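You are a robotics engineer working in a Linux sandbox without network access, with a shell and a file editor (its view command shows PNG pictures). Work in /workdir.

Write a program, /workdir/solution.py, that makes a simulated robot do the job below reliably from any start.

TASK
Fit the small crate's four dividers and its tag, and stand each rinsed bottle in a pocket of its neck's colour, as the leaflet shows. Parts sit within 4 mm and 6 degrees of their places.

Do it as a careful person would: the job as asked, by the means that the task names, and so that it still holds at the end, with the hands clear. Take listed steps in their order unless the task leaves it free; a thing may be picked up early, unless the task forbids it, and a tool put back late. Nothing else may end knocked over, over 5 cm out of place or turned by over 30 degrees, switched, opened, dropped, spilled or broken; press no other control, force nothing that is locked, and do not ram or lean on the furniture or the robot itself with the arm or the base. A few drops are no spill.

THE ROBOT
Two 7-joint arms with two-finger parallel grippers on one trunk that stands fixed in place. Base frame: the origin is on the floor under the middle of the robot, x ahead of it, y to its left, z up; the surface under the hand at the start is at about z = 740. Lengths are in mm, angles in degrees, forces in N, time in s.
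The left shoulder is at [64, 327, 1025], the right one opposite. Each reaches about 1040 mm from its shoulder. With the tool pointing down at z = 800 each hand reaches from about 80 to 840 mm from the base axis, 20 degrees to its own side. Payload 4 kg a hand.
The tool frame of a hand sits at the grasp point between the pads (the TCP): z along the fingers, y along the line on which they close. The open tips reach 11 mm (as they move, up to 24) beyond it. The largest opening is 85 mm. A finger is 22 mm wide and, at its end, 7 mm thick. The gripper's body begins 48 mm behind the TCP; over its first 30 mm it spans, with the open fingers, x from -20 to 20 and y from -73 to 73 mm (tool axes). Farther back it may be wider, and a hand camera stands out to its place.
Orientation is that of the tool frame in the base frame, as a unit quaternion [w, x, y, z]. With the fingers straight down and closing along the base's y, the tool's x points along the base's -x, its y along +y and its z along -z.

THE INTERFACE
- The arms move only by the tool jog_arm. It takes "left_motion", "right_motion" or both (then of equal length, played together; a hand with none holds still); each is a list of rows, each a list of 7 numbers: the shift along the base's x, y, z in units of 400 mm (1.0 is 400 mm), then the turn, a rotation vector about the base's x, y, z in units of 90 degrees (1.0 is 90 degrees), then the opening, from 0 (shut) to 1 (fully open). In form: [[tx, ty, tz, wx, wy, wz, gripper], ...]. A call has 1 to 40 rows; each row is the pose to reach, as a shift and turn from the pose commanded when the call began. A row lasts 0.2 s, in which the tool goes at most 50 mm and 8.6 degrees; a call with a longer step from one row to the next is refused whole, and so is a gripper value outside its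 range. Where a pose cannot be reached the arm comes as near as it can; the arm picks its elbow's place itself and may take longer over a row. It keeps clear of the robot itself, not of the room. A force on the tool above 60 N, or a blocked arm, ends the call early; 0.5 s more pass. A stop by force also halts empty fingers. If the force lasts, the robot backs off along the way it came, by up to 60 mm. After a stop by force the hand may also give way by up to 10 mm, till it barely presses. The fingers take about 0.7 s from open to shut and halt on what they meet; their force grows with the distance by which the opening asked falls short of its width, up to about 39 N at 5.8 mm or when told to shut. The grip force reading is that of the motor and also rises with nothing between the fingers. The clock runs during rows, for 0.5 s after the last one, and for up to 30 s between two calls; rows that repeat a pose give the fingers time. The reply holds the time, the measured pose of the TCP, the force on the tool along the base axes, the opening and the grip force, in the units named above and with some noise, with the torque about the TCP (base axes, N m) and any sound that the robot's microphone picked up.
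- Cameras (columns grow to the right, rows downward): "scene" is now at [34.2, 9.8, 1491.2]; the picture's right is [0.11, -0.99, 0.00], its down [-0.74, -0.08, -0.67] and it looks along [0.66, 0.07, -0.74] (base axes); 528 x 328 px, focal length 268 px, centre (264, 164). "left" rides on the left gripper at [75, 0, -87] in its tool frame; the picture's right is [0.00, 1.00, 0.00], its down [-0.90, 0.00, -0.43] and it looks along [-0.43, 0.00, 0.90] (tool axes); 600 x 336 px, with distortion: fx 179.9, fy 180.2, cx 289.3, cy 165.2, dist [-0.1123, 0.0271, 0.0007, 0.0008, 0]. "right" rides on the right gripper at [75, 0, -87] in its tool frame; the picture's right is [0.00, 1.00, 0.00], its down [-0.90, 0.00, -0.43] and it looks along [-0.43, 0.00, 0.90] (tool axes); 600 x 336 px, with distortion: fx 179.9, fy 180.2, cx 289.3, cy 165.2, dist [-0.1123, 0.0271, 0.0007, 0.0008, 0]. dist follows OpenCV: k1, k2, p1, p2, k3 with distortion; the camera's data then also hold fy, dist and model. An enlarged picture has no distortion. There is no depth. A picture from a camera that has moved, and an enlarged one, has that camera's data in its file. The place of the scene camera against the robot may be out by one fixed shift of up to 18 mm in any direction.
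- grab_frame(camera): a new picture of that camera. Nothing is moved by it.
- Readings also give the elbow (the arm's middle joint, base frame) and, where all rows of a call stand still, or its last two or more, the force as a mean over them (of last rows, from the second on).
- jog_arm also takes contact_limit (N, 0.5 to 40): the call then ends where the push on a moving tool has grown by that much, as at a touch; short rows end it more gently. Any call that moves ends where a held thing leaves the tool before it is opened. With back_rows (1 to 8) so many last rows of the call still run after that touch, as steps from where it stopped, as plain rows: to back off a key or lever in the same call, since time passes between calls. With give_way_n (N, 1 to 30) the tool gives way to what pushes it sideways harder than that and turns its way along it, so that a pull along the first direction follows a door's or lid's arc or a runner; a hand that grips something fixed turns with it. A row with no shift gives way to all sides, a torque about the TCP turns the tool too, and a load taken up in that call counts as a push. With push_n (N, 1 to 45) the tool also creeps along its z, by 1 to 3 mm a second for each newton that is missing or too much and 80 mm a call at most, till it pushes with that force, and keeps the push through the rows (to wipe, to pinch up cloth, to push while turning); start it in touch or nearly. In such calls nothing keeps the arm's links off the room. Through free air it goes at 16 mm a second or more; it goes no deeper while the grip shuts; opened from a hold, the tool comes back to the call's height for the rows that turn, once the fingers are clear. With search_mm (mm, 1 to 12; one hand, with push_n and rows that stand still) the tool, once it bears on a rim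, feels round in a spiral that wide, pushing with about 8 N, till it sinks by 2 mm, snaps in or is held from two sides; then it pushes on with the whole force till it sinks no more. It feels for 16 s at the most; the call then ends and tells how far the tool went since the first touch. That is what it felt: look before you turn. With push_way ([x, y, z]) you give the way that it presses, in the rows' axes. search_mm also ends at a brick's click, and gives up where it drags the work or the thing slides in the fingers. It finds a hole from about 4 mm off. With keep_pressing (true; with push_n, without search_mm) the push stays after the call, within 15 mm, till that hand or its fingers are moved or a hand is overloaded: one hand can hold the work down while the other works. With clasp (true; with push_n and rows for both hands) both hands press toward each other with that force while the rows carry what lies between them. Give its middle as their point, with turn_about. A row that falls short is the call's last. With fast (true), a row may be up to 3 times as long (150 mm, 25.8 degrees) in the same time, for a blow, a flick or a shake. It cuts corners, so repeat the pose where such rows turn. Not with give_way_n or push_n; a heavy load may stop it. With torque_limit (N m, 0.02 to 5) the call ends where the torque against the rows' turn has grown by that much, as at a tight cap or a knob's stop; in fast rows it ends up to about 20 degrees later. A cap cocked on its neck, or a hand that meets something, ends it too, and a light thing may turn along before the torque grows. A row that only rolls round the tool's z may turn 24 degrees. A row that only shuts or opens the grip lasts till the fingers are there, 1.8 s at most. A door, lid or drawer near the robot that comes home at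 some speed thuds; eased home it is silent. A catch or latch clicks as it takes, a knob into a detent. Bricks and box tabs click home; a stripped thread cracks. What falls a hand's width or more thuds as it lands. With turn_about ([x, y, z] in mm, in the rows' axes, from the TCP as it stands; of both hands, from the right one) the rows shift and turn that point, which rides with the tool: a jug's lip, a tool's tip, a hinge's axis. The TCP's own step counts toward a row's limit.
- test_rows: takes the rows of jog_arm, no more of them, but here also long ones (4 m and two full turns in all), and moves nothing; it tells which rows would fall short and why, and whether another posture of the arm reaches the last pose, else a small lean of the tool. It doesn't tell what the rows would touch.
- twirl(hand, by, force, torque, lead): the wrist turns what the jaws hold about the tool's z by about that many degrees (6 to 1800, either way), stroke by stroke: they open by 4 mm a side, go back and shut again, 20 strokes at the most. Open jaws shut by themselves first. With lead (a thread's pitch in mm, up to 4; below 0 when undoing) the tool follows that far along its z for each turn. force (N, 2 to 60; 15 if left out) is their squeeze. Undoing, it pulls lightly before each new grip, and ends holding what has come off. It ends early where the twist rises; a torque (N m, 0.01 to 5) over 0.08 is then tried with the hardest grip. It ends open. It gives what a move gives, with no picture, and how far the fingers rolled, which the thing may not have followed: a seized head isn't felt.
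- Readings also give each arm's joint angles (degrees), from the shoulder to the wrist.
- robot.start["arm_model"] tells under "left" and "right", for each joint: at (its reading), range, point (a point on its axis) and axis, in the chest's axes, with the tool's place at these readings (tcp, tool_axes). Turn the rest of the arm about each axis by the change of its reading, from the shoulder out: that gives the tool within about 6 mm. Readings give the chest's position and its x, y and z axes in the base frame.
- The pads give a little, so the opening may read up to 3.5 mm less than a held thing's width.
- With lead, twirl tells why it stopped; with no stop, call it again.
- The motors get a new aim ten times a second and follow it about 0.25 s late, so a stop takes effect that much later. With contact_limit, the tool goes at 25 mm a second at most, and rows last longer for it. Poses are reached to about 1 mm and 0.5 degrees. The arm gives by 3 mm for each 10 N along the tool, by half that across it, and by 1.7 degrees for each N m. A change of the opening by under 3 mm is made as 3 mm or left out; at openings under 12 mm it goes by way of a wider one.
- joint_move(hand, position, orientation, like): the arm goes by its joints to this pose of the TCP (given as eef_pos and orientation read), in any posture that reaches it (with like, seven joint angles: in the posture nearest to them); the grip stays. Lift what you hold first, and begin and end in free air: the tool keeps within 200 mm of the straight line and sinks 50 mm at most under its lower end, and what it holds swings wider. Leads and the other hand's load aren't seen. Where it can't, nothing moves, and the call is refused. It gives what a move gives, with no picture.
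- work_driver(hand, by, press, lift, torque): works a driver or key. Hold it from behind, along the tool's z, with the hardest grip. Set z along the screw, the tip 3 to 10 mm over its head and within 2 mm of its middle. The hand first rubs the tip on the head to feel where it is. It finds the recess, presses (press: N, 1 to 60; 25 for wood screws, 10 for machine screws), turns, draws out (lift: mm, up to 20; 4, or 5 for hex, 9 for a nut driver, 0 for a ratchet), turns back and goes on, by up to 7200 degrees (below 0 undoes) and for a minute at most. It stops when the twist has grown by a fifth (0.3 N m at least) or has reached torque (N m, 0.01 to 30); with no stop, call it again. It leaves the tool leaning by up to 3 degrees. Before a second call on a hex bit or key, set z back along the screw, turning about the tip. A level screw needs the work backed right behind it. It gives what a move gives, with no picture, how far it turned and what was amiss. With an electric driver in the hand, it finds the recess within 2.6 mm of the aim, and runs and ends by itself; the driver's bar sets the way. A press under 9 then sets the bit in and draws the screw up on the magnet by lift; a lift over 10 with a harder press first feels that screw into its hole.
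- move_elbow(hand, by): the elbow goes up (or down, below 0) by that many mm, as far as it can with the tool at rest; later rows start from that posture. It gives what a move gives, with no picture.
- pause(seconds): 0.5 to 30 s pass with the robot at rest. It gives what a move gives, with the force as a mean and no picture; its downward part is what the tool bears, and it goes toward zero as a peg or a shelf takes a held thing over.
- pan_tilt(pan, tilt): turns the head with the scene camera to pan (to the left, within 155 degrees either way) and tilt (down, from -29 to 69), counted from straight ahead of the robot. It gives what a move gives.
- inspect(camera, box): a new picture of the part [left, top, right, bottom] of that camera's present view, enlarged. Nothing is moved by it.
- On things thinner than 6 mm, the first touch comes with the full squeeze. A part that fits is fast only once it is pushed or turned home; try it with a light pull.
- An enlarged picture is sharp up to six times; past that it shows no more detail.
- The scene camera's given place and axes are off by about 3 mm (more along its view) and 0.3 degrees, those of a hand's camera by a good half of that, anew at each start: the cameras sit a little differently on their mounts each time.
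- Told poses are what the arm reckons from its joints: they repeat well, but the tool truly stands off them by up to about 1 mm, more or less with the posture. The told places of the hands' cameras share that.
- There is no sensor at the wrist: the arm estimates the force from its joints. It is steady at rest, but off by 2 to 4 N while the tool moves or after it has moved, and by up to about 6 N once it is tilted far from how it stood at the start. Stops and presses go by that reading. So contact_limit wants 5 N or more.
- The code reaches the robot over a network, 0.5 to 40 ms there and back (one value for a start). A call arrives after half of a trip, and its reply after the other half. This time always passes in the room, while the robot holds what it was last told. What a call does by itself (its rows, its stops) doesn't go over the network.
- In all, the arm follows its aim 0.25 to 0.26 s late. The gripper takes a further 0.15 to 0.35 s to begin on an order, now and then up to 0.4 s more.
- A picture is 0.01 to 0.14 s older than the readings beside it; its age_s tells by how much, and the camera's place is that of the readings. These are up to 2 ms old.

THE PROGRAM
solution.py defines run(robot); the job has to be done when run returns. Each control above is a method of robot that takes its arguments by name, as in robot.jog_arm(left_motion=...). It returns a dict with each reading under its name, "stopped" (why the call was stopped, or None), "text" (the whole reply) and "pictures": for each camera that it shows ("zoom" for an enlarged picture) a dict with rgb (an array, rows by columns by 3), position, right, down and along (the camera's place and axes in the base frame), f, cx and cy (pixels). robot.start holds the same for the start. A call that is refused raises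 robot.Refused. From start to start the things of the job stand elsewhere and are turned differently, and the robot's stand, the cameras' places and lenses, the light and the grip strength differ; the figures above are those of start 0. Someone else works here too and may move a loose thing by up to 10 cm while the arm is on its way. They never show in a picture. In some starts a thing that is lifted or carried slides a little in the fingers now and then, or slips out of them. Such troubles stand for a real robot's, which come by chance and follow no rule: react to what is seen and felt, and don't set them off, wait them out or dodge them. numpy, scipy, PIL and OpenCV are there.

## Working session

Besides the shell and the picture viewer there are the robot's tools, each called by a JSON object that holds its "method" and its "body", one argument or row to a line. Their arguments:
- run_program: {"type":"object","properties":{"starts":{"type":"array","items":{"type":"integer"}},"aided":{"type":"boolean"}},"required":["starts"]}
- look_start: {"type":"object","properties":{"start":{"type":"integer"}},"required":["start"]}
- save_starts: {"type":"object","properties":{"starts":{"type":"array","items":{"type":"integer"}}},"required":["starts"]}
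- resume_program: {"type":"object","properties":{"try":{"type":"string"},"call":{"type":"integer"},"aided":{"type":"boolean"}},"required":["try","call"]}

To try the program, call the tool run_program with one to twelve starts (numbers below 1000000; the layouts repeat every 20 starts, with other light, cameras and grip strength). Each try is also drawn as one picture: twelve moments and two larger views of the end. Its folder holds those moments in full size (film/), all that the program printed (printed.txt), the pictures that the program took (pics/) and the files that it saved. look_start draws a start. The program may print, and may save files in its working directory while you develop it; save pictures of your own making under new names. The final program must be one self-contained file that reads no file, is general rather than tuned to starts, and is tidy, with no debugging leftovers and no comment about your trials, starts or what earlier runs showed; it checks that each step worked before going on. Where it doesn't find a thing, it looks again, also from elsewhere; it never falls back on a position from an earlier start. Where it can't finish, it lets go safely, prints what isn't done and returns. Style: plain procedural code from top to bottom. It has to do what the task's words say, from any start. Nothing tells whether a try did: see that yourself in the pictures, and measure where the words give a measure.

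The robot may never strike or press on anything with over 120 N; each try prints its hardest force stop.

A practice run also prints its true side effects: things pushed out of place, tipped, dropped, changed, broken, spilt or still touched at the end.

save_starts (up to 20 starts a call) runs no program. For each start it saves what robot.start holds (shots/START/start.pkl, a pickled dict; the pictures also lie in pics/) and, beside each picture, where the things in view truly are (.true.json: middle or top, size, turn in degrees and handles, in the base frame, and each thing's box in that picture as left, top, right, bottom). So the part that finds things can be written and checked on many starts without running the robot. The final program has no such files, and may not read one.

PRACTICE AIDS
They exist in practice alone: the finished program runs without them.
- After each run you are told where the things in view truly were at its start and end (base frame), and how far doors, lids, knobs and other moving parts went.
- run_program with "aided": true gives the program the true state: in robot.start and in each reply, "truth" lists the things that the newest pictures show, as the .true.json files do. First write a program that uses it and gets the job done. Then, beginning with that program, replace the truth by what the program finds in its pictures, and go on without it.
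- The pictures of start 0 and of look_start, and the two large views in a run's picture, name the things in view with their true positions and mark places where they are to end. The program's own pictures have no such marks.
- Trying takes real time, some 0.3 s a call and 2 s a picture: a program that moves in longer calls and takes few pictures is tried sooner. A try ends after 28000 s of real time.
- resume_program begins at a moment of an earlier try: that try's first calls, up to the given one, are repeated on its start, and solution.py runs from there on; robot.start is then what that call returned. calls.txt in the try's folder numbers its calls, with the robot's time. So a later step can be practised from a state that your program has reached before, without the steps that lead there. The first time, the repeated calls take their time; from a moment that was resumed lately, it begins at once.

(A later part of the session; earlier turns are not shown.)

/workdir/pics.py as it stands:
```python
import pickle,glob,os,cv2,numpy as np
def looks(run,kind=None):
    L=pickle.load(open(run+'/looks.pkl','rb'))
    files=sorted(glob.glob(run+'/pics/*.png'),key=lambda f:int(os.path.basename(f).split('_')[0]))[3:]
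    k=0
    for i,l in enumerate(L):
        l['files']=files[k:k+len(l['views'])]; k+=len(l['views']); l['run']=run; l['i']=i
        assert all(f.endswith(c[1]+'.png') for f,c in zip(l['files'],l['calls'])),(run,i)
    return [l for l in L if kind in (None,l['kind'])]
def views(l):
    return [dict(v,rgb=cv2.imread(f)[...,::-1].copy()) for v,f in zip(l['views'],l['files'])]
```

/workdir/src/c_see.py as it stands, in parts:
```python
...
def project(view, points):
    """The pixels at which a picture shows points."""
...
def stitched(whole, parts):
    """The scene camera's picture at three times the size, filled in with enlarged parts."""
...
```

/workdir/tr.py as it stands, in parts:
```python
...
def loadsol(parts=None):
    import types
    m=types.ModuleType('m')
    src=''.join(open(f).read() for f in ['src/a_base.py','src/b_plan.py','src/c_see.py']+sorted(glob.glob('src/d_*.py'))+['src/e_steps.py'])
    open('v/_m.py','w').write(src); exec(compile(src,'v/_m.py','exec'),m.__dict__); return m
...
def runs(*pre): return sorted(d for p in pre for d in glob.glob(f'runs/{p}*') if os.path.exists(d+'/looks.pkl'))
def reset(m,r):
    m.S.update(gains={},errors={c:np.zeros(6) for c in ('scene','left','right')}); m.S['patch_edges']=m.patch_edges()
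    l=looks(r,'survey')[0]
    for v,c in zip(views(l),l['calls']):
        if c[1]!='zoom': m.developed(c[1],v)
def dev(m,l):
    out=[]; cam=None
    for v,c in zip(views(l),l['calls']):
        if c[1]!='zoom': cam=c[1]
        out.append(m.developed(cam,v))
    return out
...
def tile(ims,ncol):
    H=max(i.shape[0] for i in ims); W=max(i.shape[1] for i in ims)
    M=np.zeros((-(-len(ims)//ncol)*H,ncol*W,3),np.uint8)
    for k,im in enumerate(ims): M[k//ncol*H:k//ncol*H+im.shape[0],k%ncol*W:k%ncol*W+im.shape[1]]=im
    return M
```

{"method": "run_program", "body": {
  "starts": [112,113,114,115,116,117,118,119],
  "aided": true
}}

```text
start 112: the program ran to its end; ended at 18 s after 18 calls; force stops 0; side effects: none; picture: runs/012_start112/film.png
truly, at the start (base frame, mm): small crate middle [702.0, 43.0, 800.0], turned -88.0 degrees; long divider middle [535.0, 70.0, 803.0], turned -96.0 degrees; short divider middle [509.0, 153.0, 803.0], turned -96.0 degrees; short divider middle [493.0, -6.0, 803.0], turned -96.0 degrees; short divider middle [475.0, 156.0, 803.0], turned -96.0 degrees; crate tag middle [459.0, -3.0, 785.0], turned -96.0 degrees; green-necked bottle middle [635.0, -290.0, 772.0], turned 91.0 degrees; green-necked bottle middle [612.0, 324.0, 854.0], turned -148.0 degrees; orange-necked bottle middle [639.0, -442.0, 772.0], turned -89.0 degrees; orange-necked bottle middle [491.0, 290.0, 854.0], turned -24.0 degrees; pink-necked bottle middle [641.0, -214.0, 772.0], turned 91.0 degrees; pink-necked bottle middle [776.0, 250.0, 854.0], turned 119.0 degrees; purple-necked bottle middle [645.0, -366.0, 772.0], turned 91.0 degrees; purple-necked bottle middle [505.0, 381.0, 854.0], turned 156.0 degrees; divider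 rack middle [501.0, 73.0, 753.0], turned -96.0 degrees; small tub middle [640.0, -328.0, 775.0], turned -89.0 degrees
truly, at the end (base frame, mm): small crate middle [702.0, 43.0, 800.0], turned -88.0 degrees; long divider middle [535.0, 70.0, 803.0], turned -96.0 degrees; short divider middle [509.0, 153.0, 803.0], turned -96.0 degrees; short divider middle [493.0, -6.0, 803.0], turned -96.0 degrees; short divider middle [475.0, 156.0, 803.0], turned -96.0 degrees; crate tag middle [459.0, -3.0, 785.0], turned -96.0 degrees; green-necked bottle middle [635.0, -290.0, 772.0], turned 91.0 degrees; green-necked bottle middle [612.0, 324.0, 854.0], turned -148.0 degrees; orange-necked bottle middle [639.0, -442.0, 772.0], turned -89.0 degrees; orange-necked bottle middle [491.0, 290.0, 854.0], turned -24.0 degrees; pink-necked bottle middle [641.0, -214.0, 772.0], turned 91.0 degrees; pink-necked bottle middle [776.0, 250.0, 854.0], turned 119.0 degrees; purple-necked bottle middle [645.0, -366.0, 772.0], turned 91.0 degrees; purple-necked bottle middle [505.0, 381.0, 854.0], turned 156.0 degrees
truly, parts that move: marble slides from 0 (shut) to 53 (open) mm: -0 at the start, -0 to -0 on the way, -0 at the end

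start 113: the program ran to its end; ended at 21 s after 20 calls; force stops 0; side effects: none; picture: runs/012_start113/film.png
truly, at the start (base frame, mm): small crate middle [669.0, 219.0, 800.0], turned 3.0 degrees; long divider middle [466.0, 209.0, 803.0], turned -91.0 degrees; short divider middle [434.0, 289.0, 803.0], turned -91.0 degrees; short divider middle [430.0, 129.0, 803.0], turned -91.0 degrees; short divider middle [400.0, 290.0, 803.0], turned -91.0 degrees; crate tag middle [396.0, 130.0, 785.0], turned -91.0 degrees; green-necked bottle middle [585.0, -169.0, 772.0], turned 83.0 degrees; green-necked bottle middle [543.0, 394.0, 854.0], turned -116.0 degrees; orange-necked bottle middle [565.0, -320.0, 772.0], turned -97.0 degrees; orange-necked bottle middle [431.0, 416.0, 854.0], turned 96.0 degrees; pink-necked bottle middle [602.0, -95.0, 772.0], turned 83.0 degrees; pink-necked bottle middle [762.0, 446.0, 854.0], turned 26.0 degrees; purple-necked bottle middle [583.0, -245.0, 772.0], turned 83.0 degrees; purple-necked bottle middle [467.0, 497.0, 854.0], turned -81.0 degrees; small tub middle [584.0, -207.0, 775.0], turned -97.0 degrees; divider rack middle [432.0, 209.0, 753.0], turned -91.0 degrees
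truly, at the end (base frame, mm): small crate middle [669.0, 219.0, 800.0], turned 3.0 degrees; long divider middle [466.0, 209.0, 803.0], turned -91.0 degrees; short divider middle [434.0, 289.0, 803.0], turned -91.0 degrees; short divider middle [430.0, 129.0, 803.0], turned -91.0 degrees; short divider middle [400.0, 290.0, 803.0], turned -91.0 degrees; crate tag middle [396.0, 130.0, 785.0], turned -91.0 degrees; green-necked bottle middle [585.0, -169.0, 772.0], turned 83.0 degrees; green-necked bottle middle [543.0, 394.0, 854.0], turned -116.0 degrees; orange-necked bottle middle [565.0, -320.0, 772.0], turned -97.0 degrees; orange-necked bottle middle [431.0, 416.0, 854.0], turned 96.0 degrees; pink-necked bottle middle [602.0, -95.0, 772.0], turned 83.0 degrees; pink-necked bottle middle [762.0, 446.0, 854.0], turned 26.0 degrees; purple-necked bottle middle [583.0, -245.0, 772.0], turned 83.0 degrees; purple-necked bottle middle [467.0, 497.0, 854.0], turned -81.0 degrees

start 114: the program ran to its end; ended at 19 s after 18 calls; force stops 0; side effects: none; picture: runs/012_start114/film.png
truly, at the start (base frame, mm): small crate middle [671.0, 57.0, 800.0], turned -88.0 degrees; long divider middle [460.0, 69.0, 803.0], turned -89.0 degrees; short divider middle [424.0, 148.0, 803.0], turned -89.0 degrees; short divider middle [428.0, -12.0, 803.0], turned -89.0 degrees; short divider middle [390.0, 147.0, 803.0], turned -89.0 degrees; crate tag middle [394.0, -13.0, 785.0], turned -89.0 degrees; green-necked bottle middle [603.0, -284.0, 772.0], turned 88.0 degrees; green-necked bottle middle [532.0, 378.0, 854.0], turned -11.0 degrees; orange-necked bottle middle [598.0, -436.0, 772.0], turned -92.0 degrees; orange-necked bottle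 middle [435.0, 367.0, 854.0], turned 74.0 degrees; pink-necked bottle middle [613.0, -208.0, 772.0], turned 88.0 degrees; pink-necked bottle middle [658.0, 317.0, 854.0], turned -4.0 degrees; purple-necked bottle middle [608.0, -360.0, 772.0], turned 88.0 degrees; purple-necked bottle middle [559.0, 289.0, 854.0], turned -73.0 degrees; divider rack middle [426.0, 68.0, 753.0], turned -89.0 degrees; small tub middle [606.0, -322.0, 775.0], turned -92.0 degrees
truly, at the end (base frame, mm): small crate middle [671.0, 57.0, 800.0], turned -88.0 degrees; long divider middle [460.0, 69.0, 803.0], turned -89.0 degrees; short divider middle [424.0, 148.0, 803.0], turned -89.0 degrees; short divider middle [428.0, -12.0, 803.0], turned -89.0 degrees; short divider middle [390.0, 147.0, 803.0], turned -89.0 degrees; crate tag middle [394.0, -13.0, 785.0], turned -89.0 degrees; green-necked bottle middle [603.0, -284.0, 772.0], turned 88.0 degrees; green-necked bottle middle [532.0, 378.0, 854.0], turned -11.0 degrees; orange-necked bottle middle [598.0, -436.0, 772.0], turned -92.0 degrees; orange-necked bottle middle [435.0, 367.0, 854.0], turned 74.0 degrees; pink-necked bottle middle [613.0, -208.0, 772.0], turned 88.0 degrees; pink-necked bottle middle [658.0, 317.0, 854.0], turned -4.0 degrees; purple-necked bottle middle [608.0, -360.0, 772.0], turned 88.0 degrees; purple-necked bottle middle [559.0, 289.0, 854.0], turned -73.0 degrees

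start 115: the program ran to its end; ended at 19 s after 18 calls; force stops 0; side effects: none; picture: runs/012_start115/film.png
truly, at the start (base frame, mm): small crate middle [528.0, 134.0, 800.0], turned -94.0 degrees; long divider middle [393.0, 176.0, 803.0], turned -86.0 degrees; short divider middle [354.0, 254.0, 803.0], turned -86.0 degrees; short divider middle [365.0, 94.0, 803.0], turned -86.0 degrees; short divider middle [320.0, 252.0, 803.0], turned -86.0 degrees; crate tag middle [331.0, 92.0, 785.0], turned -86.0 degrees; green-necked bottle middle [435.0, -183.0, 772.0], turned 90.0 degrees; green-necked bottle middle [392.0, 497.0, 854.0], turned -160.0 degrees; orange-necked bottle middle [436.0, -335.0, 772.0], turned -90.0 degrees; orange-necked bottle middle [359.0, 377.0, 854.0], turned 6.0 degrees; pink-necked bottle middle [443.0, -107.0, 772.0], turned 90.0 degrees; pink-necked bottle middle [602.0, 497.0, 854.0], turned 6.0 degrees; purple-necked bottle middle [444.0, -259.0, 772.0], turned 90.0 degrees; purple-necked bottle middle [514.0, 348.0, 854.0], turned 29.0 degrees; divider rack middle [359.0, 174.0, 753.0], turned -86.0 degrees; small tub middle [440.0, -221.0, 775.0], turned -90.0 degrees
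truly, at the end (base frame, mm): small crate middle [528.0, 134.0, 800.0], turned -94.0 degrees; long divider middle [393.0, 176.0, 803.0], turned -86.0 degrees; short divider middle [354.0, 254.0, 803.0], turned -86.0 degrees; short divider middle [365.0, 94.0, 803.0], turned -86.0 degrees; short divider middle [320.0, 252.0, 803.0], turned -86.0 degrees; crate tag middle [331.0, 92.0, 785.0], turned -86.0 degrees; green-necked bottle middle [435.0, -183.0, 772.0], turned 90.0 degrees; green-necked bottle middle [392.0, 497.0, 854.0], turned -160.0 degrees; orange-necked bottle middle [436.0, -335.0, 772.0], turned -90.0 degrees; orange-necked bottle middle [359.0, 377.0, 854.0], turned 6.0 degrees; pink-necked bottle middle [443.0, -107.0, 772.0], turned 90.0 degrees; pink-necked bottle middle [602.0, 497.0, 854.0], turned 6.0 degrees; purple-necked bottle middle [444.0, -259.0, 772.0], turned 90.0 degrees; purple-necked bottle middle [514.0, 348.0, 854.0], turned 29.0 degrees
truly, parts that move: marble slides from 0 (shut) to 53 (open) mm: -0 at the start, -0 to -0 on the way, -0 at the end

start 116: the program ran to its end; ended at 19 s after 18 calls; force stops 0; side effects: none; picture: runs/012_start116/film.png
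truly, at the start (base frame, mm): small crate middle [630.0, 214.0, 800.0], turned 79.0 degrees; long divider middle [380.0, 102.0, 803.0], turned -91.0 degrees; short divider middle [347.0, 183.0, 803.0], turned -91.0 degrees; short divider middle [344.0, 23.0, 803.0], turned -91.0 degrees; short divider middle [313.0, 184.0, 803.0], turned -91.0 degrees; crate tag middle [310.0, 24.0, 785.0], turned -91.0 degrees; green-necked bottle middle [478.0, -245.0, 772.0], turned 86.0 degrees; green-necked bottle middle [443.0, 102.0, 854.0], turned 95.0 degrees; orange-necked bottle middle [467.0, -397.0, 772.0], turned -94.0 degrees; orange-necked bottle middle [403.0, 461.0, 854.0], turned -155.0 degrees; pink-necked bottle middle [492.0, -170.0, 772.0], turned 86.0 degrees; pink-necked bottle middle [558.0, 445.0, 854.0], turned 57.0 degrees; purple-necked bottle middle [480.0, -321.0, 772.0], turned 86.0 degrees; purple-necked bottle middle [342.0, 365.0, 854.0], turned 126.0 degrees; small tub middle [479.0, -283.0, 775.0], turned -94.0 degrees; divider rack middle [346.0, 103.0, 753.0], turned -91.0 degrees
truly, at the end (base frame, mm): small crate middle [630.0, 214.0, 800.0], turned 79.0 degrees; long divider middle [380.0, 102.0, 803.0], turned -91.0 degrees; short divider middle [347.0, 183.0, 803.0], turned -91.0 degrees; short divider middle [344.0, 23.0, 803.0], turned -91.0 degrees; short divider middle [313.0, 184.0, 803.0], turned -91.0 degrees; crate tag middle [310.0, 24.0, 785.0], turned -91.0 degrees; green-necked bottle middle [478.0, -245.0, 772.0], turned 86.0 degrees; green-necked bottle middle [443.0, 102.0, 854.0], turned 95.0 degrees; orange-necked bottle middle [467.0, -397.0, 772.0], turned -94.0 degrees; orange-necked bottle middle [403.0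, 461.0, 854.0], turned -155.0 degrees; pink-necked bottle middle [492.0, -170.0, 772.0], turned 86.0 degrees; pink-necked bottle middle [558.0, 445.0, 854.0], turned 57.0 degrees; purple-necked bottle middle [480.0, -321.0, 772.0], turned 86.0 degrees; purple-necked bottle middle [342.0, 365.0, 854.0], turned 126.0 degrees

start 117: the program ran to its end; ended at 18 s after 18 calls; force stops 0; side effects: none; picture: runs/012_start117/film.png
truly, at the start (base frame, mm): small crate middle [559.0, 43.0, 800.0], turned -100.0 degrees; long divider middle [397.0, 69.0, 803.0], turned -89.0 degrees; short divider middle [362.0, 149.0, 803.0], turned -89.0 degrees; short divider middle [364.0, -11.0, 803.0], turned -89.0 degrees; short divider middle [328.0, 148.0, 803.0], turned -89.0 degrees; crate tag middle [330.0, -12.0, 785.0], turned -89.0 degrees; green-necked bottle middle [444.0, -292.0, 772.0], turned 86.0 degrees; green-necked bottle middle [489.0, 282.0, 854.0], turned -117.0 degrees; orange-necked bottle middle [434.0, -443.0, 772.0], turned -94.0 degrees; orange-necked bottle middle [335.0, 304.0, 854.0], turned 41.0 degrees; pink-necked bottle middle [457.0, -216.0, 772.0], turned 86.0 degrees; pink-necked bottle middle [480.0, 434.0, 854.0], turned -2.0 degrees; purple-necked bottle middle [447.0, -368.0, 772.0], turned 86.0 degrees; purple-necked bottle middle [330.0, 397.0, 854.0], turned 96.0 degrees; small tub middle [446.0, -330.0, 775.0], turned -94.0 degrees; divider rack middle [363.0, 69.0, 753.0], turned -89.0 degrees
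truly, at the end (base frame, mm): small crate middle [559.0, 43.0, 800.0], turned -100.0 degrees; long divider middle [397.0, 69.0, 803.0], turned -89.0 degrees; short divider middle [362.0, 149.0, 803.0], turned -89.0 degrees; short divider middle [364.0, -11.0, 803.0], turned -89.0 degrees; short divider middle [328.0, 148.0, 803.0], turned -89.0 degrees; crate tag middle [330.0, -12.0, 785.0], turned -89.0 degrees; green-necked bottle middle [444.0, -292.0, 772.0], turned 86.0 degrees; green-necked bottle middle [489.0, 282.0, 854.0], turned -117.0 degrees; orange-necked bottle middle [434.0, -443.0, 772.0], turned -94.0 degrees; orange-necked bottle middle [335.0, 304.0, 854.0], turned 41.0 degrees; pink-necked bottle middle [457.0, -216.0, 772.0], turned 86.0 degrees; pink-necked bottle middle [480.0, 434.0, 854.0], turned -2.0 degrees; purple-necked bottle middle [447.0, -368.0, 772.0], turned 86.0 degrees; purple-necked bottle middle [330.0, 397.0, 854.0], turned 96.0 degrees
truly, parts that move: marble slides from 0 (shut) to 53 (open) mm: -0 at the start, -0 to -0 on the way, -0 at the end

start 118: the program ran to its end; ended at 19 s after 18 calls; force stops 0; side effects: none; picture: runs/012_start118/film.png
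truly, at the start (base frame, mm): small crate middle [706.0, 203.0, 800.0], turned -79.0 degrees; long divider middle [475.0, 136.0, 803.0], turned -91.0 degrees; short divider middle [442.0, 217.0, 803.0], turned -91.0 degrees; short divider middle [440.0, 57.0, 803.0], turned -91.0 degrees; short divider middle [408.0, 217.0, 803.0], turned -91.0 degrees; crate tag middle [406.0, 57.0, 785.0], turned -91.0 degrees; green-necked bottle middle [585.0, -213.0, 772.0], turned 81.0 degrees; green-necked bottle middle [535.0, 478.0, 854.0], turned -52.0 degrees; orange-necked bottle middle [561.0, -363.0, 772.0], turned -99.0 degrees; orange-necked bottle middle [433.0, 346.0, 854.0], turned -72.0 degrees; pink-necked bottle middle [605.0, -139.0, 772.0], turned 81.0 degrees; pink-necked bottle middle [705.0, 459.0, 854.0], turned 23.0 degrees; purple-necked bottle middle [581.0, -289.0, 772.0], turned 81.0 degrees; purple-necked bottle middle [422.0, 437.0, 854.0], turned 100.0 degrees; divider rack middle [441.0, 137.0, 753.0], turned -91.0 degrees; small tub middle [583.0, -251.0, 775.0], turned -99.0 degrees
truly, at the end (base frame, mm): small crate middle [706.0, 203.0, 800.0], turned -79.0 degrees; long divider middle [475.0, 136.0, 803.0], turned -91.0 degrees; short divider middle [442.0, 217.0, 803.0], turned -91.0 degrees; short divider middle [440.0, 57.0, 803.0], turned -91.0 degrees; short divider middle [408.0, 217.0, 803.0], turned -91.0 degrees; crate tag middle [406.0, 57.0, 785.0], turned -91.0 degrees; green-necked bottle middle [585.0, -213.0, 772.0], turned 81.0 degrees; green-necked bottle middle [535.0, 478.0, 854.0], turned -52.0 degrees; orange-necked bottle middle [561.0, -363.0, 772.0], turned -99.0 degrees; orange-necked bottle middle [433.0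, 346.0, 854.0], turned -72.0 degrees; pink-necked bottle middle [605.0, -139.0, 772.0], turned 81.0 degrees; pink-necked bottle middle [705.0, 459.0, 854.0], turned 23.0 degrees; purple-necked bottle middle [581.0, -289.0, 772.0], turned 81.0 degrees; purple-necked bottle middle [422.0, 437.0, 854.0], turned 100.0 degrees

start 119: the program ran to its end; ended at 19 s after 18 calls; force stops 0; side effects: none; picture: runs/012_start119/film.png
truly, at the start (base frame, mm): small crate middle [617.0, 112.0, 800.0], turned -90.0 degrees; long divider middle [481.0, 109.0, 803.0], turned -97.0 degrees; short divider middle [457.0, 192.0, 803.0], turned -97.0 degrees; short divider middle [438.0, 33.0, 803.0], turned -97.0 degrees; short divider middle [423.0, 196.0, 803.0], turned -97.0 degrees; crate tag middle [404.0, 37.0, 785.0], turned -97.0 degrees; green-necked bottle middle [608.0, -249.0, 772.0], turned 90.0 degrees; green-necked bottle middle [660.0, 328.0, 854.0], turned 139.0 degrees; orange-necked bottle middle [608.0, -401.0, 772.0], turned -90.0 degrees; orange-necked bottle middle [484.0, 361.0, 854.0], turned 1.0 degrees; pink-necked bottle middle [616.0, -173.0, 772.0], turned 90.0 degrees; pink-necked bottle middle [648.0, 518.0, 854.0], turned -166.0 degrees; purple-necked bottle middle [616.0, -325.0, 772.0], turned 90.0 degrees; purple-necked bottle middle [495.0, 477.0, 854.0], turned 163.0 degrees; small tub middle [612.0, -287.0, 775.0], turned -90.0 degrees; divider rack middle [447.0, 113.0, 753.0], turned -97.0 degrees
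truly, at the end (base frame, mm): small crate middle [617.0, 112.0, 800.0], turned -90.0 degrees; long divider middle [481.0, 109.0, 803.0], turned -97.0 degrees; short divider middle [457.0, 192.0, 803.0], turned -97.0 degrees; short divider middle [438.0, 33.0, 803.0], turned -97.0 degrees; short divider middle [423.0, 196.0, 803.0], turned -97.0 degrees; crate tag middle [404.0, 37.0, 785.0], turned -97.0 degrees; green-necked bottle middle [608.0, -249.0, 772.0], turned 90.0 degrees; green-necked bottle middle [660.0, 328.0, 854.0], turned 139.0 degrees; orange-necked bottle middle [608.0, -401.0, 772.0], turned -90.0 degrees; orange-necked bottle middle [484.0, 361.0, 854.0], turned 1.0 degrees; pink-necked bottle middle [616.0, -173.0, 772.0], turned 90.0 degrees; pink-necked bottle middle [648.0, 518.0, 854.0], turned -166.0 degrees; purple-necked bottle middle [616.0, -325.0, 772.0], turned 90.0 degrees; purple-necked bottle middle [495.0, 477.0, 854.0], turned 163.0 degrees
truly, parts that move: marble slides from 0 (shut) to 53 (open) mm: -0 at the start, -0 to -0 on the way, -0 at the end
```

```bash
cd /workdir && export OMP_NUM_THREADS=1 && cat > t_pan.py <<'E'
from tr import *
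m=loadsol(); ims=[]
for r in runs('011','012'):
    reset(m,r); l=looks(r,'survey')[0]
    V=dev(m,l); p=m.stitched(V[0],V[1:10])
    im=(np.clip(p['rgb'][...,::-1],0,1)*255).astype(np.uint8)
    cv2.imwrite(f'v/pan_{r[-3:]}.png',im)
    im=cv2.resize(im[60:860,150:1400],None,fx=.4,fy=.4,interpolation=cv2.INTER_AREA); cv2.putText(im,r[-3:],(5,20),0,.6,(0,255,255),2); ims.append(im)
cv2.imwrite('v/a.png',tile(ims,4))
E
python3 t_pan.py
```

```text
(no output)
```

View /workdir/v/a.png

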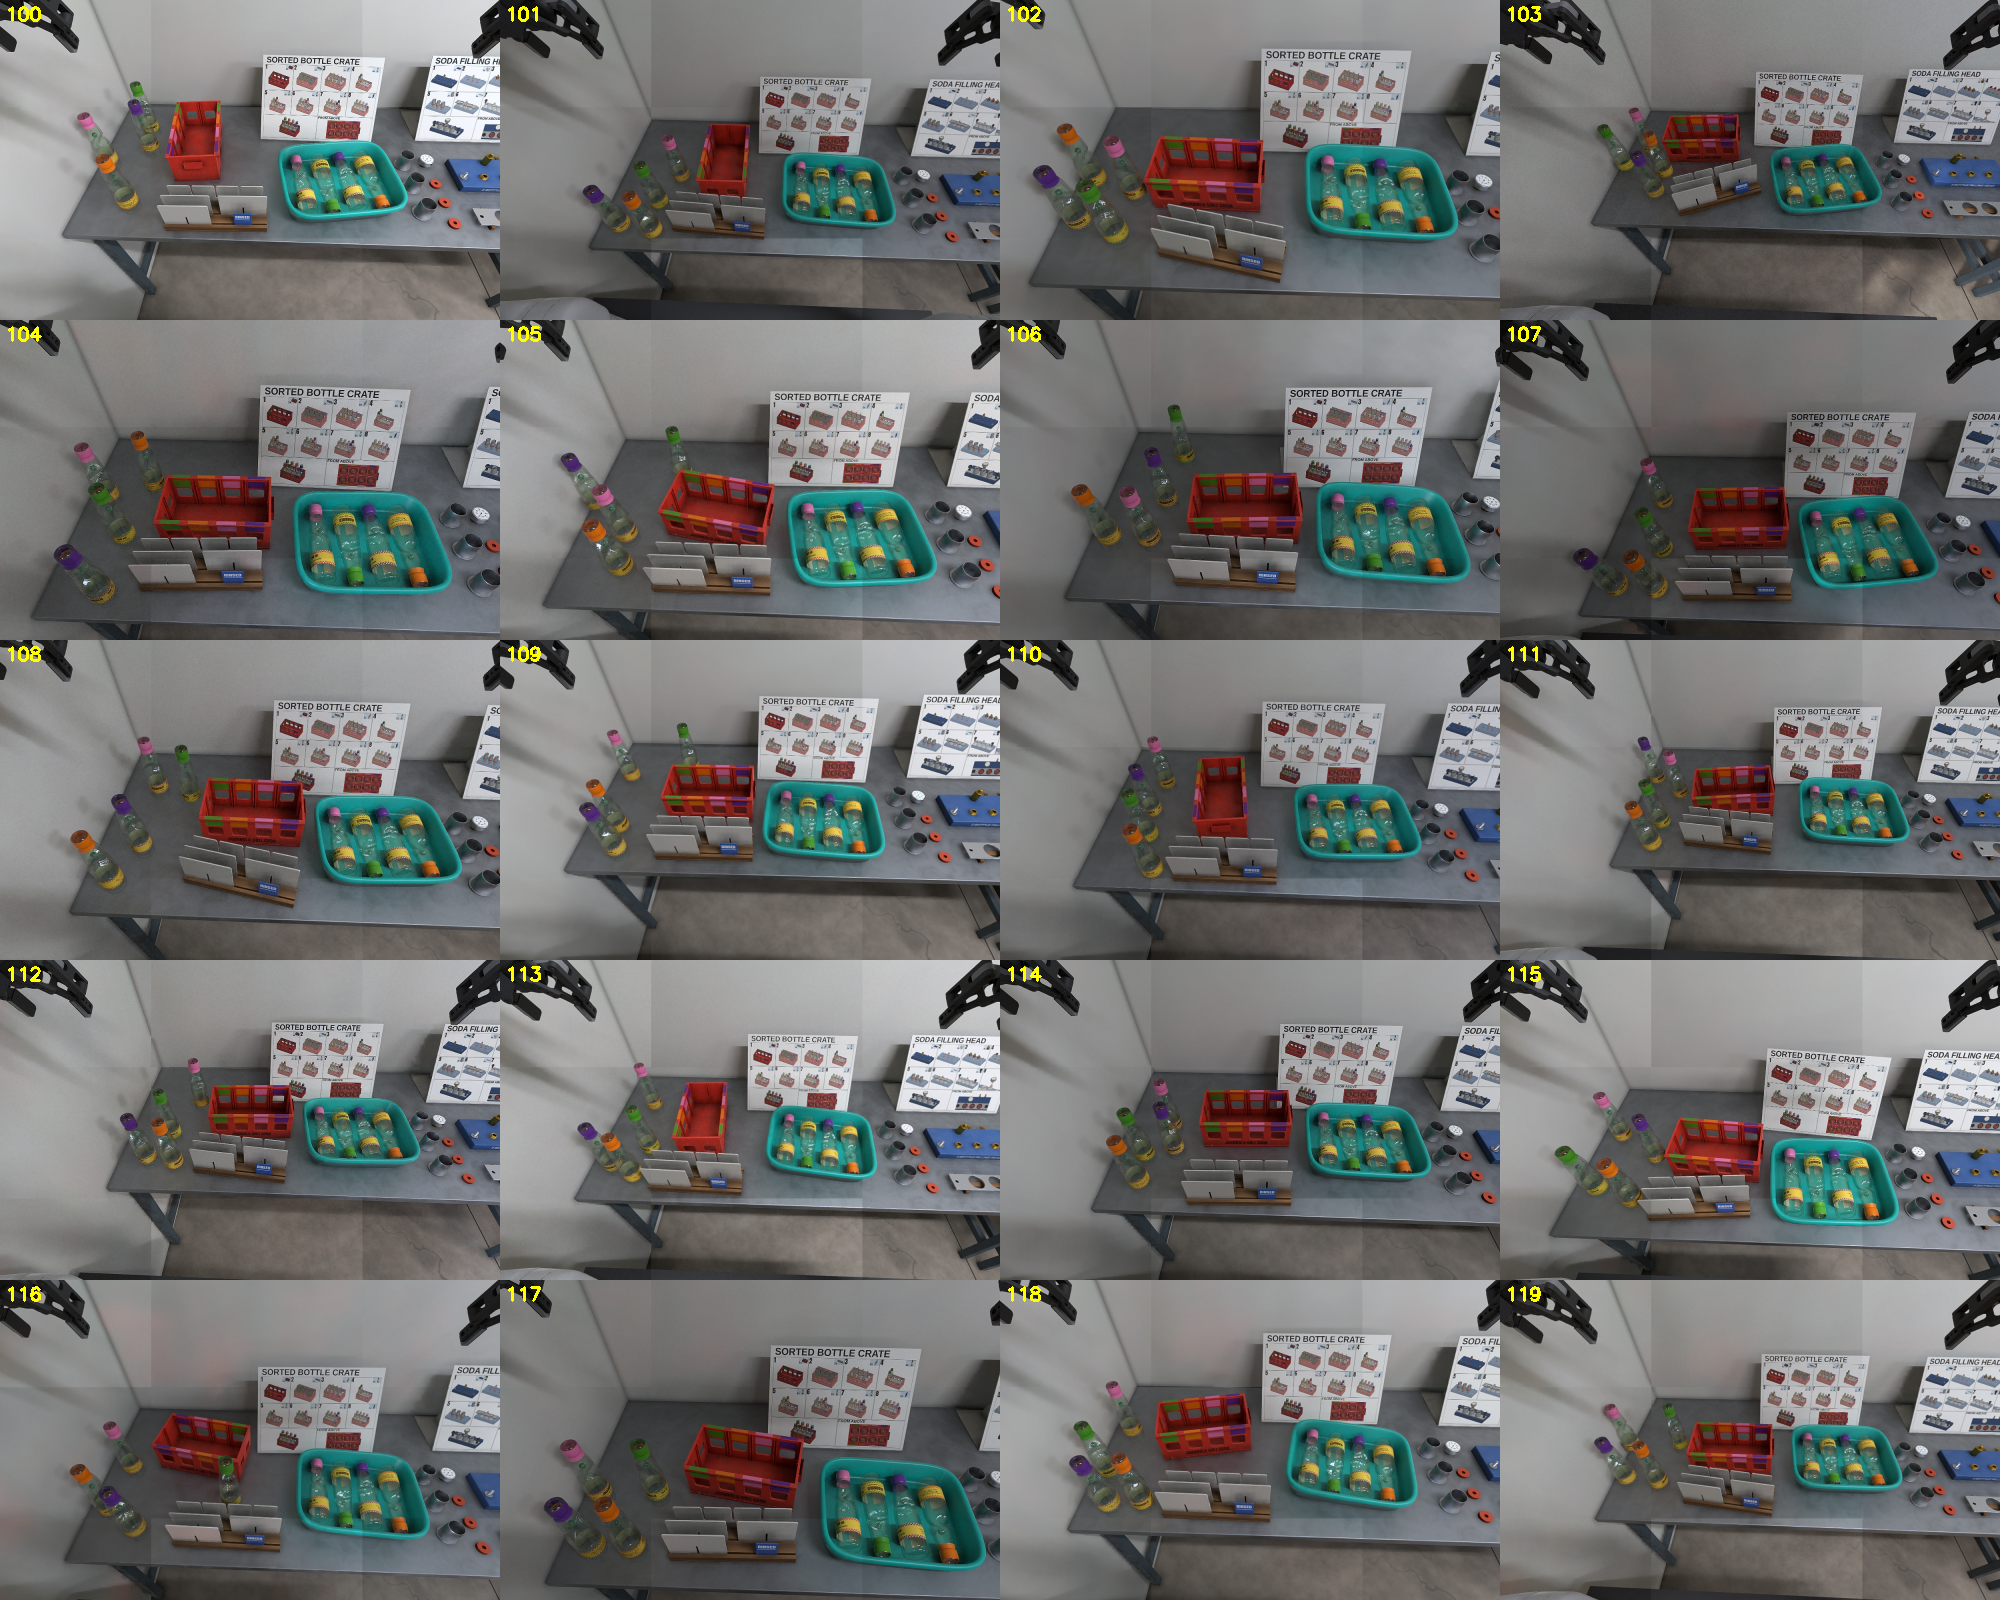

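```bash
cd /workdir && export OMP_NUM_THREADS=1 && cat > t_v.py <<'E'
from tr import *
import sys
m=loadsol(); ims=[]
r=sys.argv[1]; reset(m,r)
for l in looks(r):
    if l['kind'] in sys.argv[2].split(','):
        V=dev(m,l); v=V[int(sys.argv[3])]
        im=(np.clip(v['rgb'][...,::-1],0,1)*255).astype(np.uint8); cv2.putText(im,f"{l['i']} {l['kind']} {l.get('hand')}",(5,20),0,.6,(0,255,255),1); ims.append(im)
print(len(ims)); cv2.imwrite('v/a.png',tile(ims[:int(sys.argv[4])],3))
E
python3 t_v.py runs/010_start20 bottle,placed 1 15
```

```text
26
```

View /workdir/v/a.png

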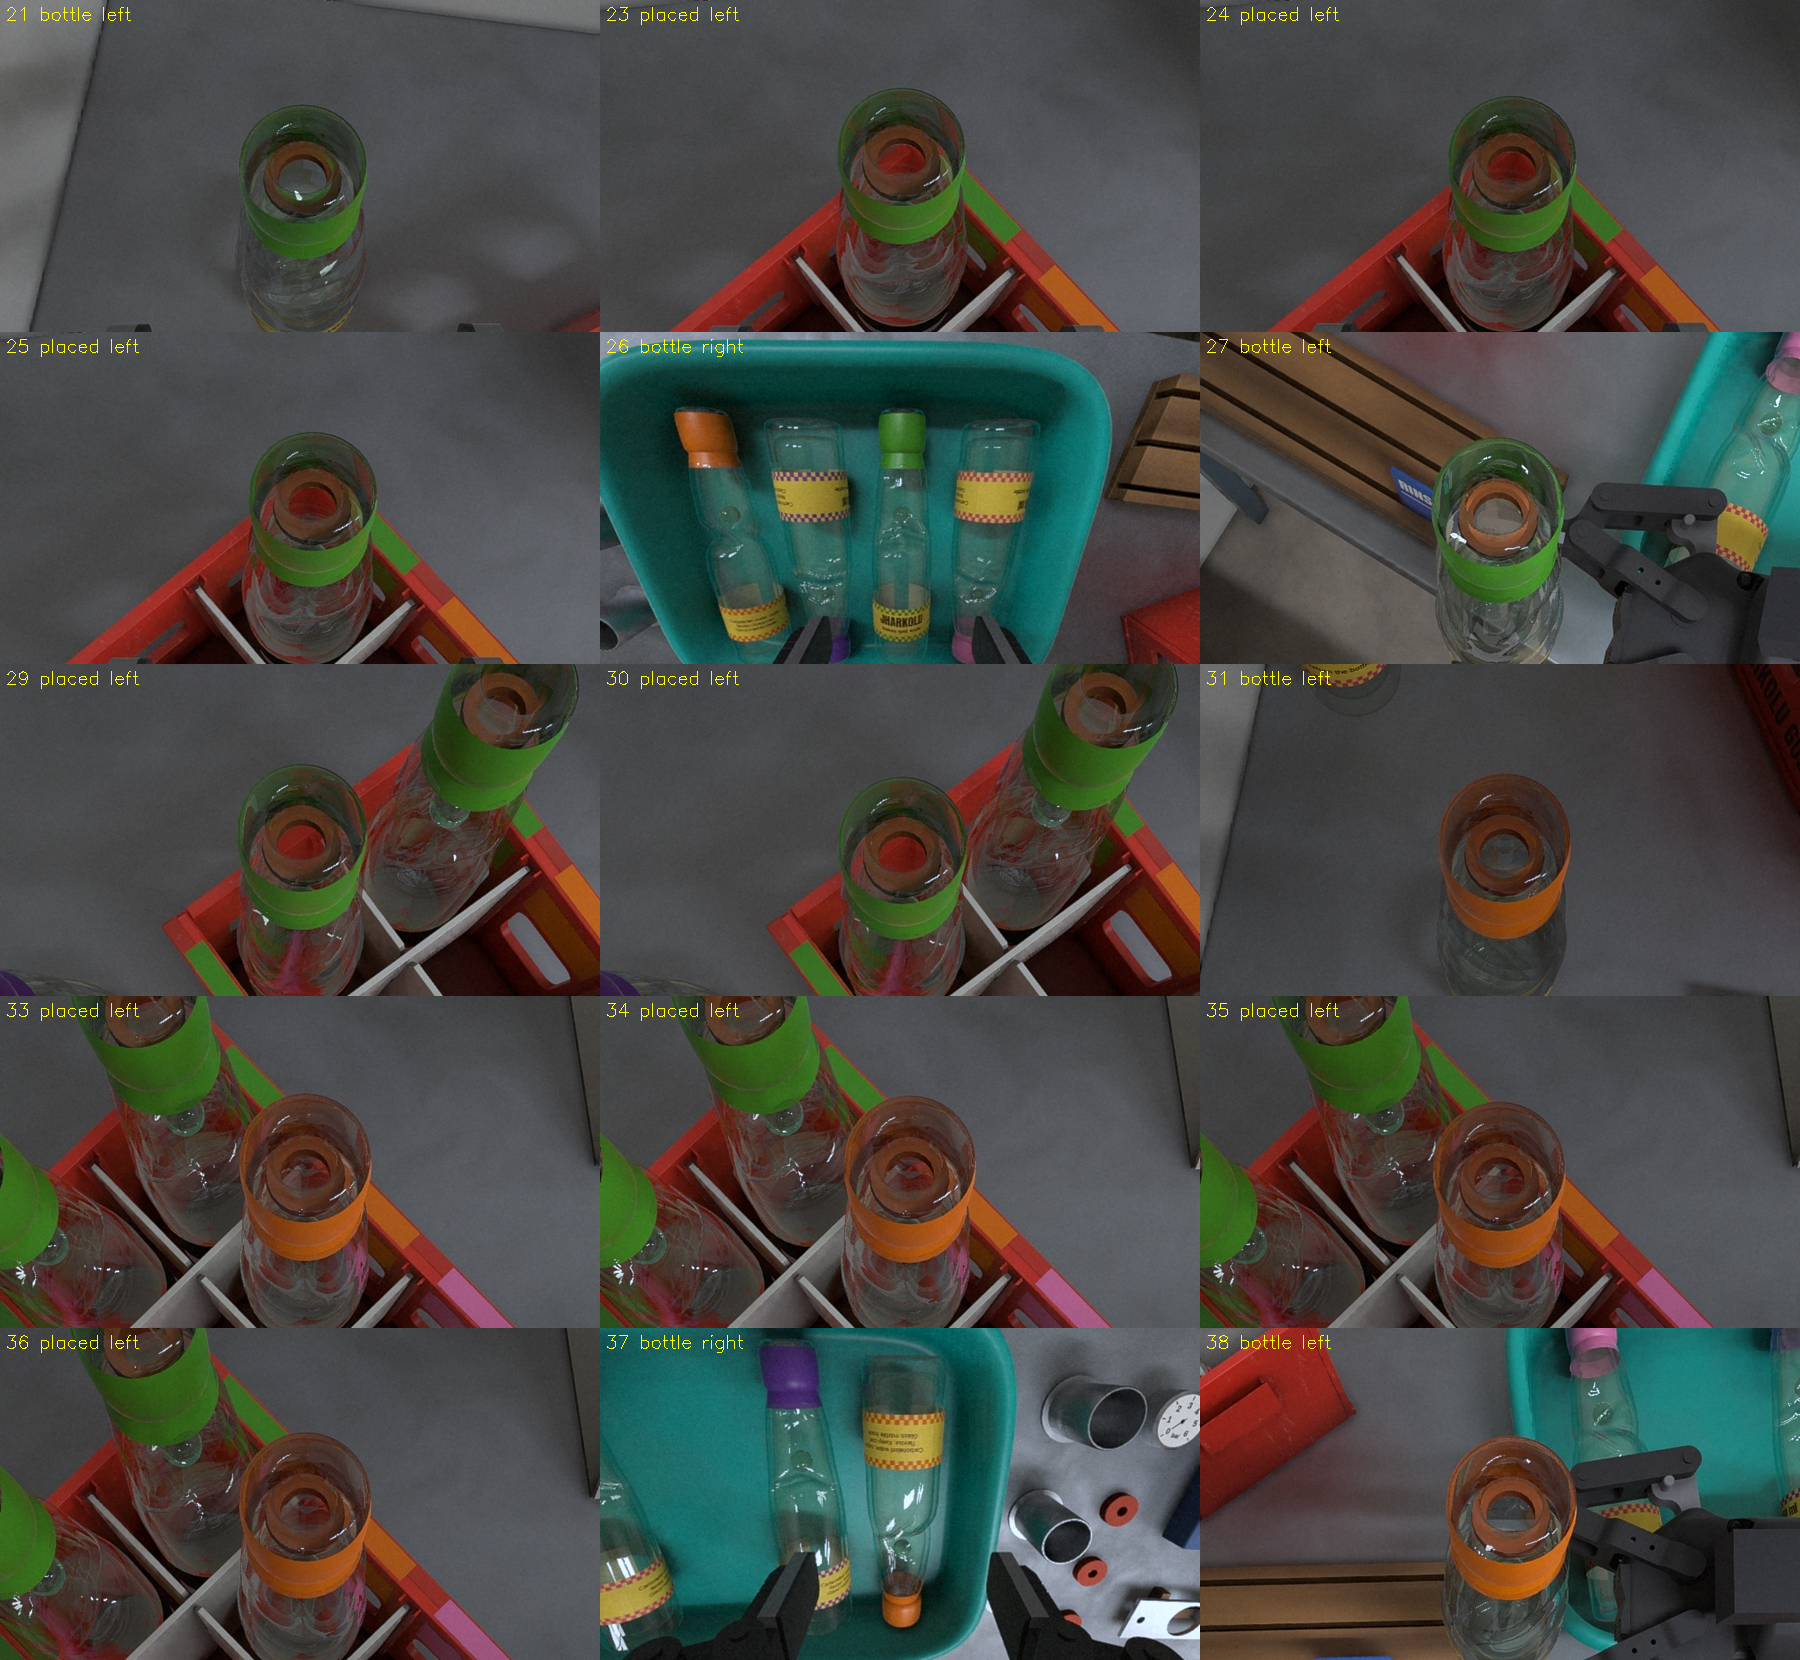

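```bash
cd /workdir && export OMP_NUM_THREADS=1 && cat > t_x.py <<'E'
from tr import *
m=loadsol(); r='runs/010_start20'; reset(m,r); L=looks(r)
def crop(i,k,box,sc):
    v=dev(m,L[i])[k]; im=(np.clip(v['rgb'][...,::-1]*1.3,0,1)*255).astype(np.uint8)[box[1]:box[3],box[0]:box[2]]
    return cv2.resize(im,None,fx=sc,fy=sc,interpolation=cv2.INTER_CUBIC)
ims=[crop(33,1,(220,80,380,280),3),crop(29,1,(400,0,600,200),3),crop(26,1,(265,60,340,150),6.5),crop(37,1,(150,0,230,90),6.5)]
cv2.imwrite('v/a.png',tile(ims,4))
E
python3 t_x.py
```

```text
(no output)
```

View /workdir/v/a.png

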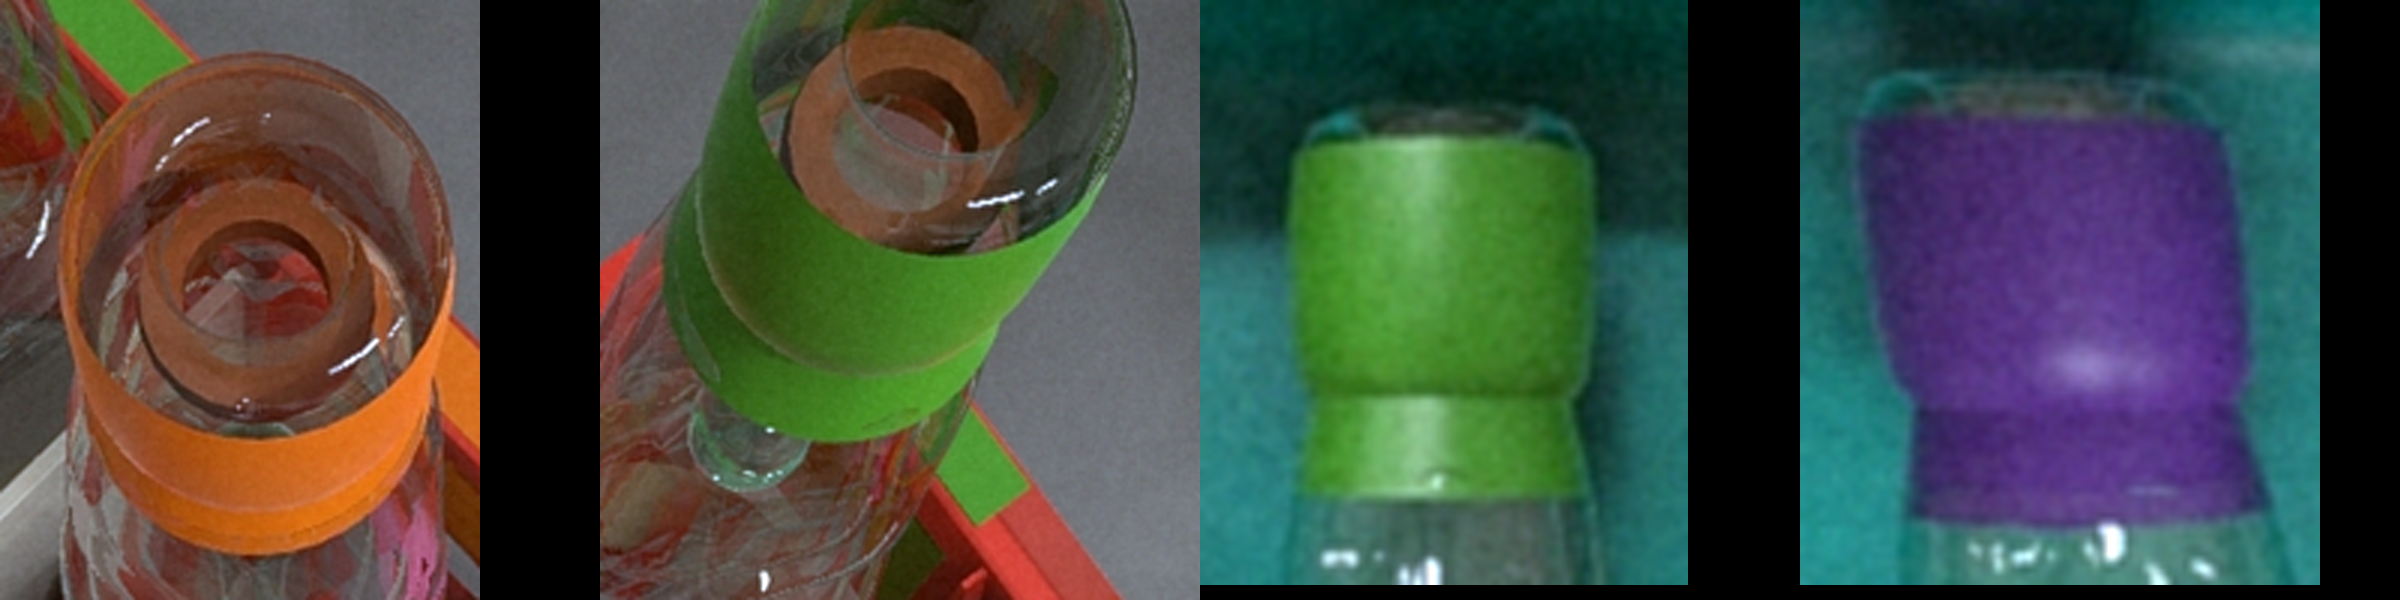

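```bash
cd /workdir && export OMP_NUM_THREADS=1 && cat > t_x.py <<'E'
from tr import *
m=loadsol(); ims=[]
for r in ['runs/011_start103','runs/011_start107','runs/012_start116']:
    reset(m,r); l=looks(r)[0]; V=dev(m,l); p=m.stitched(V[0],V[1:10])
    t=[t for t in l['truth']+l['start_truth'] if t['name']=='divider rack'][0]; 
    u=m.project(p,np.array([*t['centre'][:2],800.])).astype(int)
    im=(np.clip(p['rgb'][...,::-1]*1.2,0,1)*255).astype(np.uint8)[u[1]-110:u[1]+110,u[0]-200:u[0]+200]
    ims.append(cv2.resize(im,None,fx=1.5,fy=1.5,interpolation=cv2.INTER_CUBIC))
print(t)
r='runs/010_start20'; reset(m,r)
for l in looks(r):
    if l['kind'] in ('plate',) and l['i'] in (7,10,16) or l['kind']=='tag':
        for v in dev(m,l)[:3]: ims.append((np.clip(v['rgb'][...,::-1],0,1)*255).astype(np.uint8))
print([(l['i'],l['kind']) for l in looks(r)][:22])
cv2.imwrite('v/a.png',tile(ims,3))
E
python3 t_x.py
```

```text
{'name': 'divider rack', 'centre': [346.0, 103.0, 753.0], 'size': [300.0, 92.0, 26.0], 'yaw': -91.0, 'tilt': 0, 'foot_top_z': [740.0, 766.0]}
[(0, 'survey'), (1, 'calib'), (2, 'calib'), (3, 'calib'), (4, 'calib'), (5, 'calib'), (6, 'calib'), (7, 'crate'), (8, 'crate'), (9, 'plate'), (10, 'crate'), (11, 'crate'), (12, 'plate'), (13, 'crate'), (14, 'crate'), (15, 'plate'), (16, 'crate'), (17, 'crate'), (18, 'plate'), (19, 'crate'), (20, 'crate'), (21, 'bottle')]
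```

View /workdir/v/a.png

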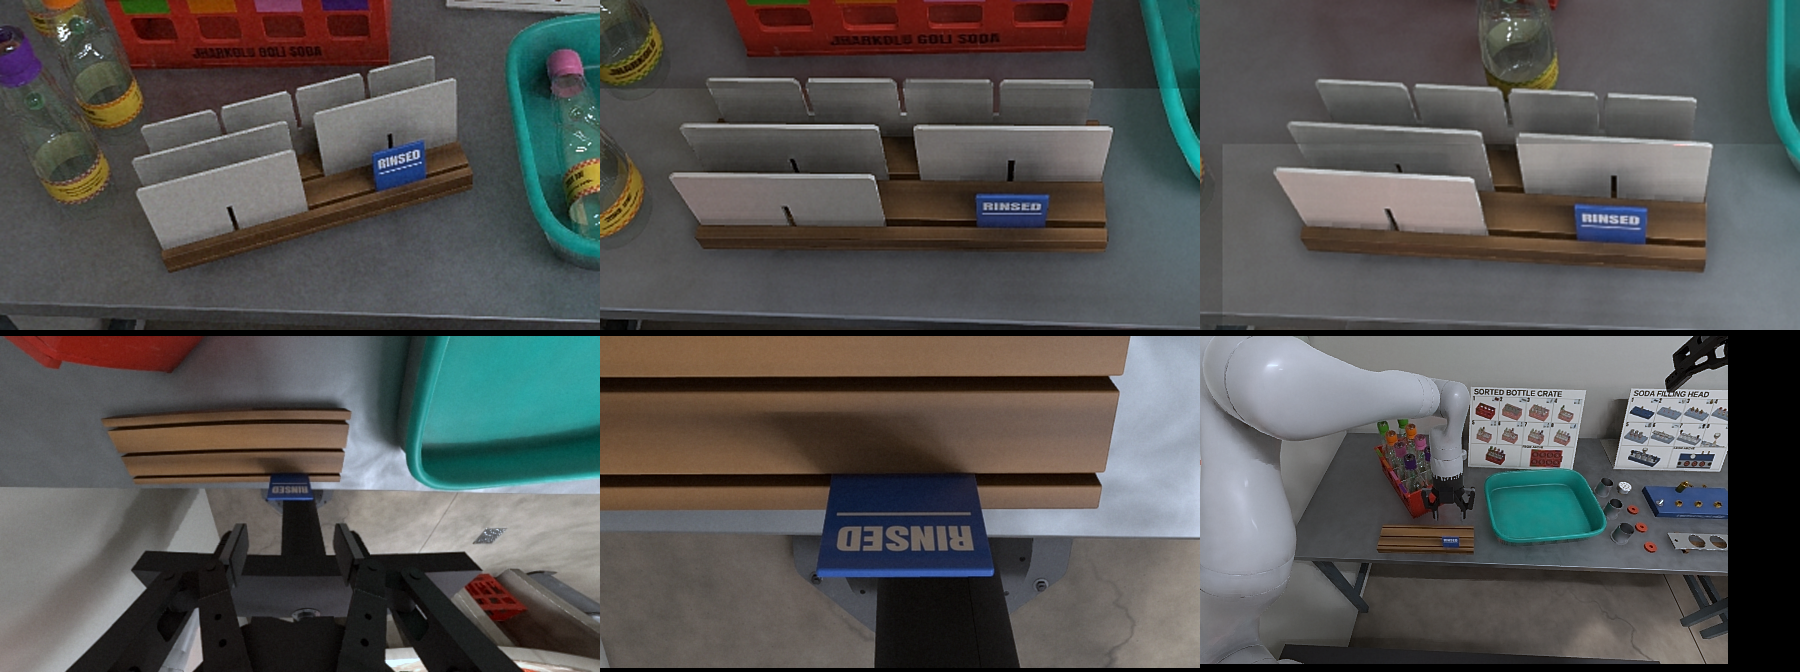

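```bash
cd /workdir && export OMP_NUM_THREADS=1 && cat > t_x.py <<'E'
from tr import *
m=loadsol(); ims=[]
for r,ks in (('runs/010_start20',(0,1,3)),('runs/010_start36',(0,2))):
  reset(m,r); L=looks(r,'plate')
  for k in ks:
        for v in dev(m,L[k])[:3]: ims.append((np.clip(v['rgb'][...,::-1],0,1)*255).astype(np.uint8))
cv2.imwrite('v/a.png',tile(ims,3))
E
python3 t_x.py
```

```text
(no output)
```

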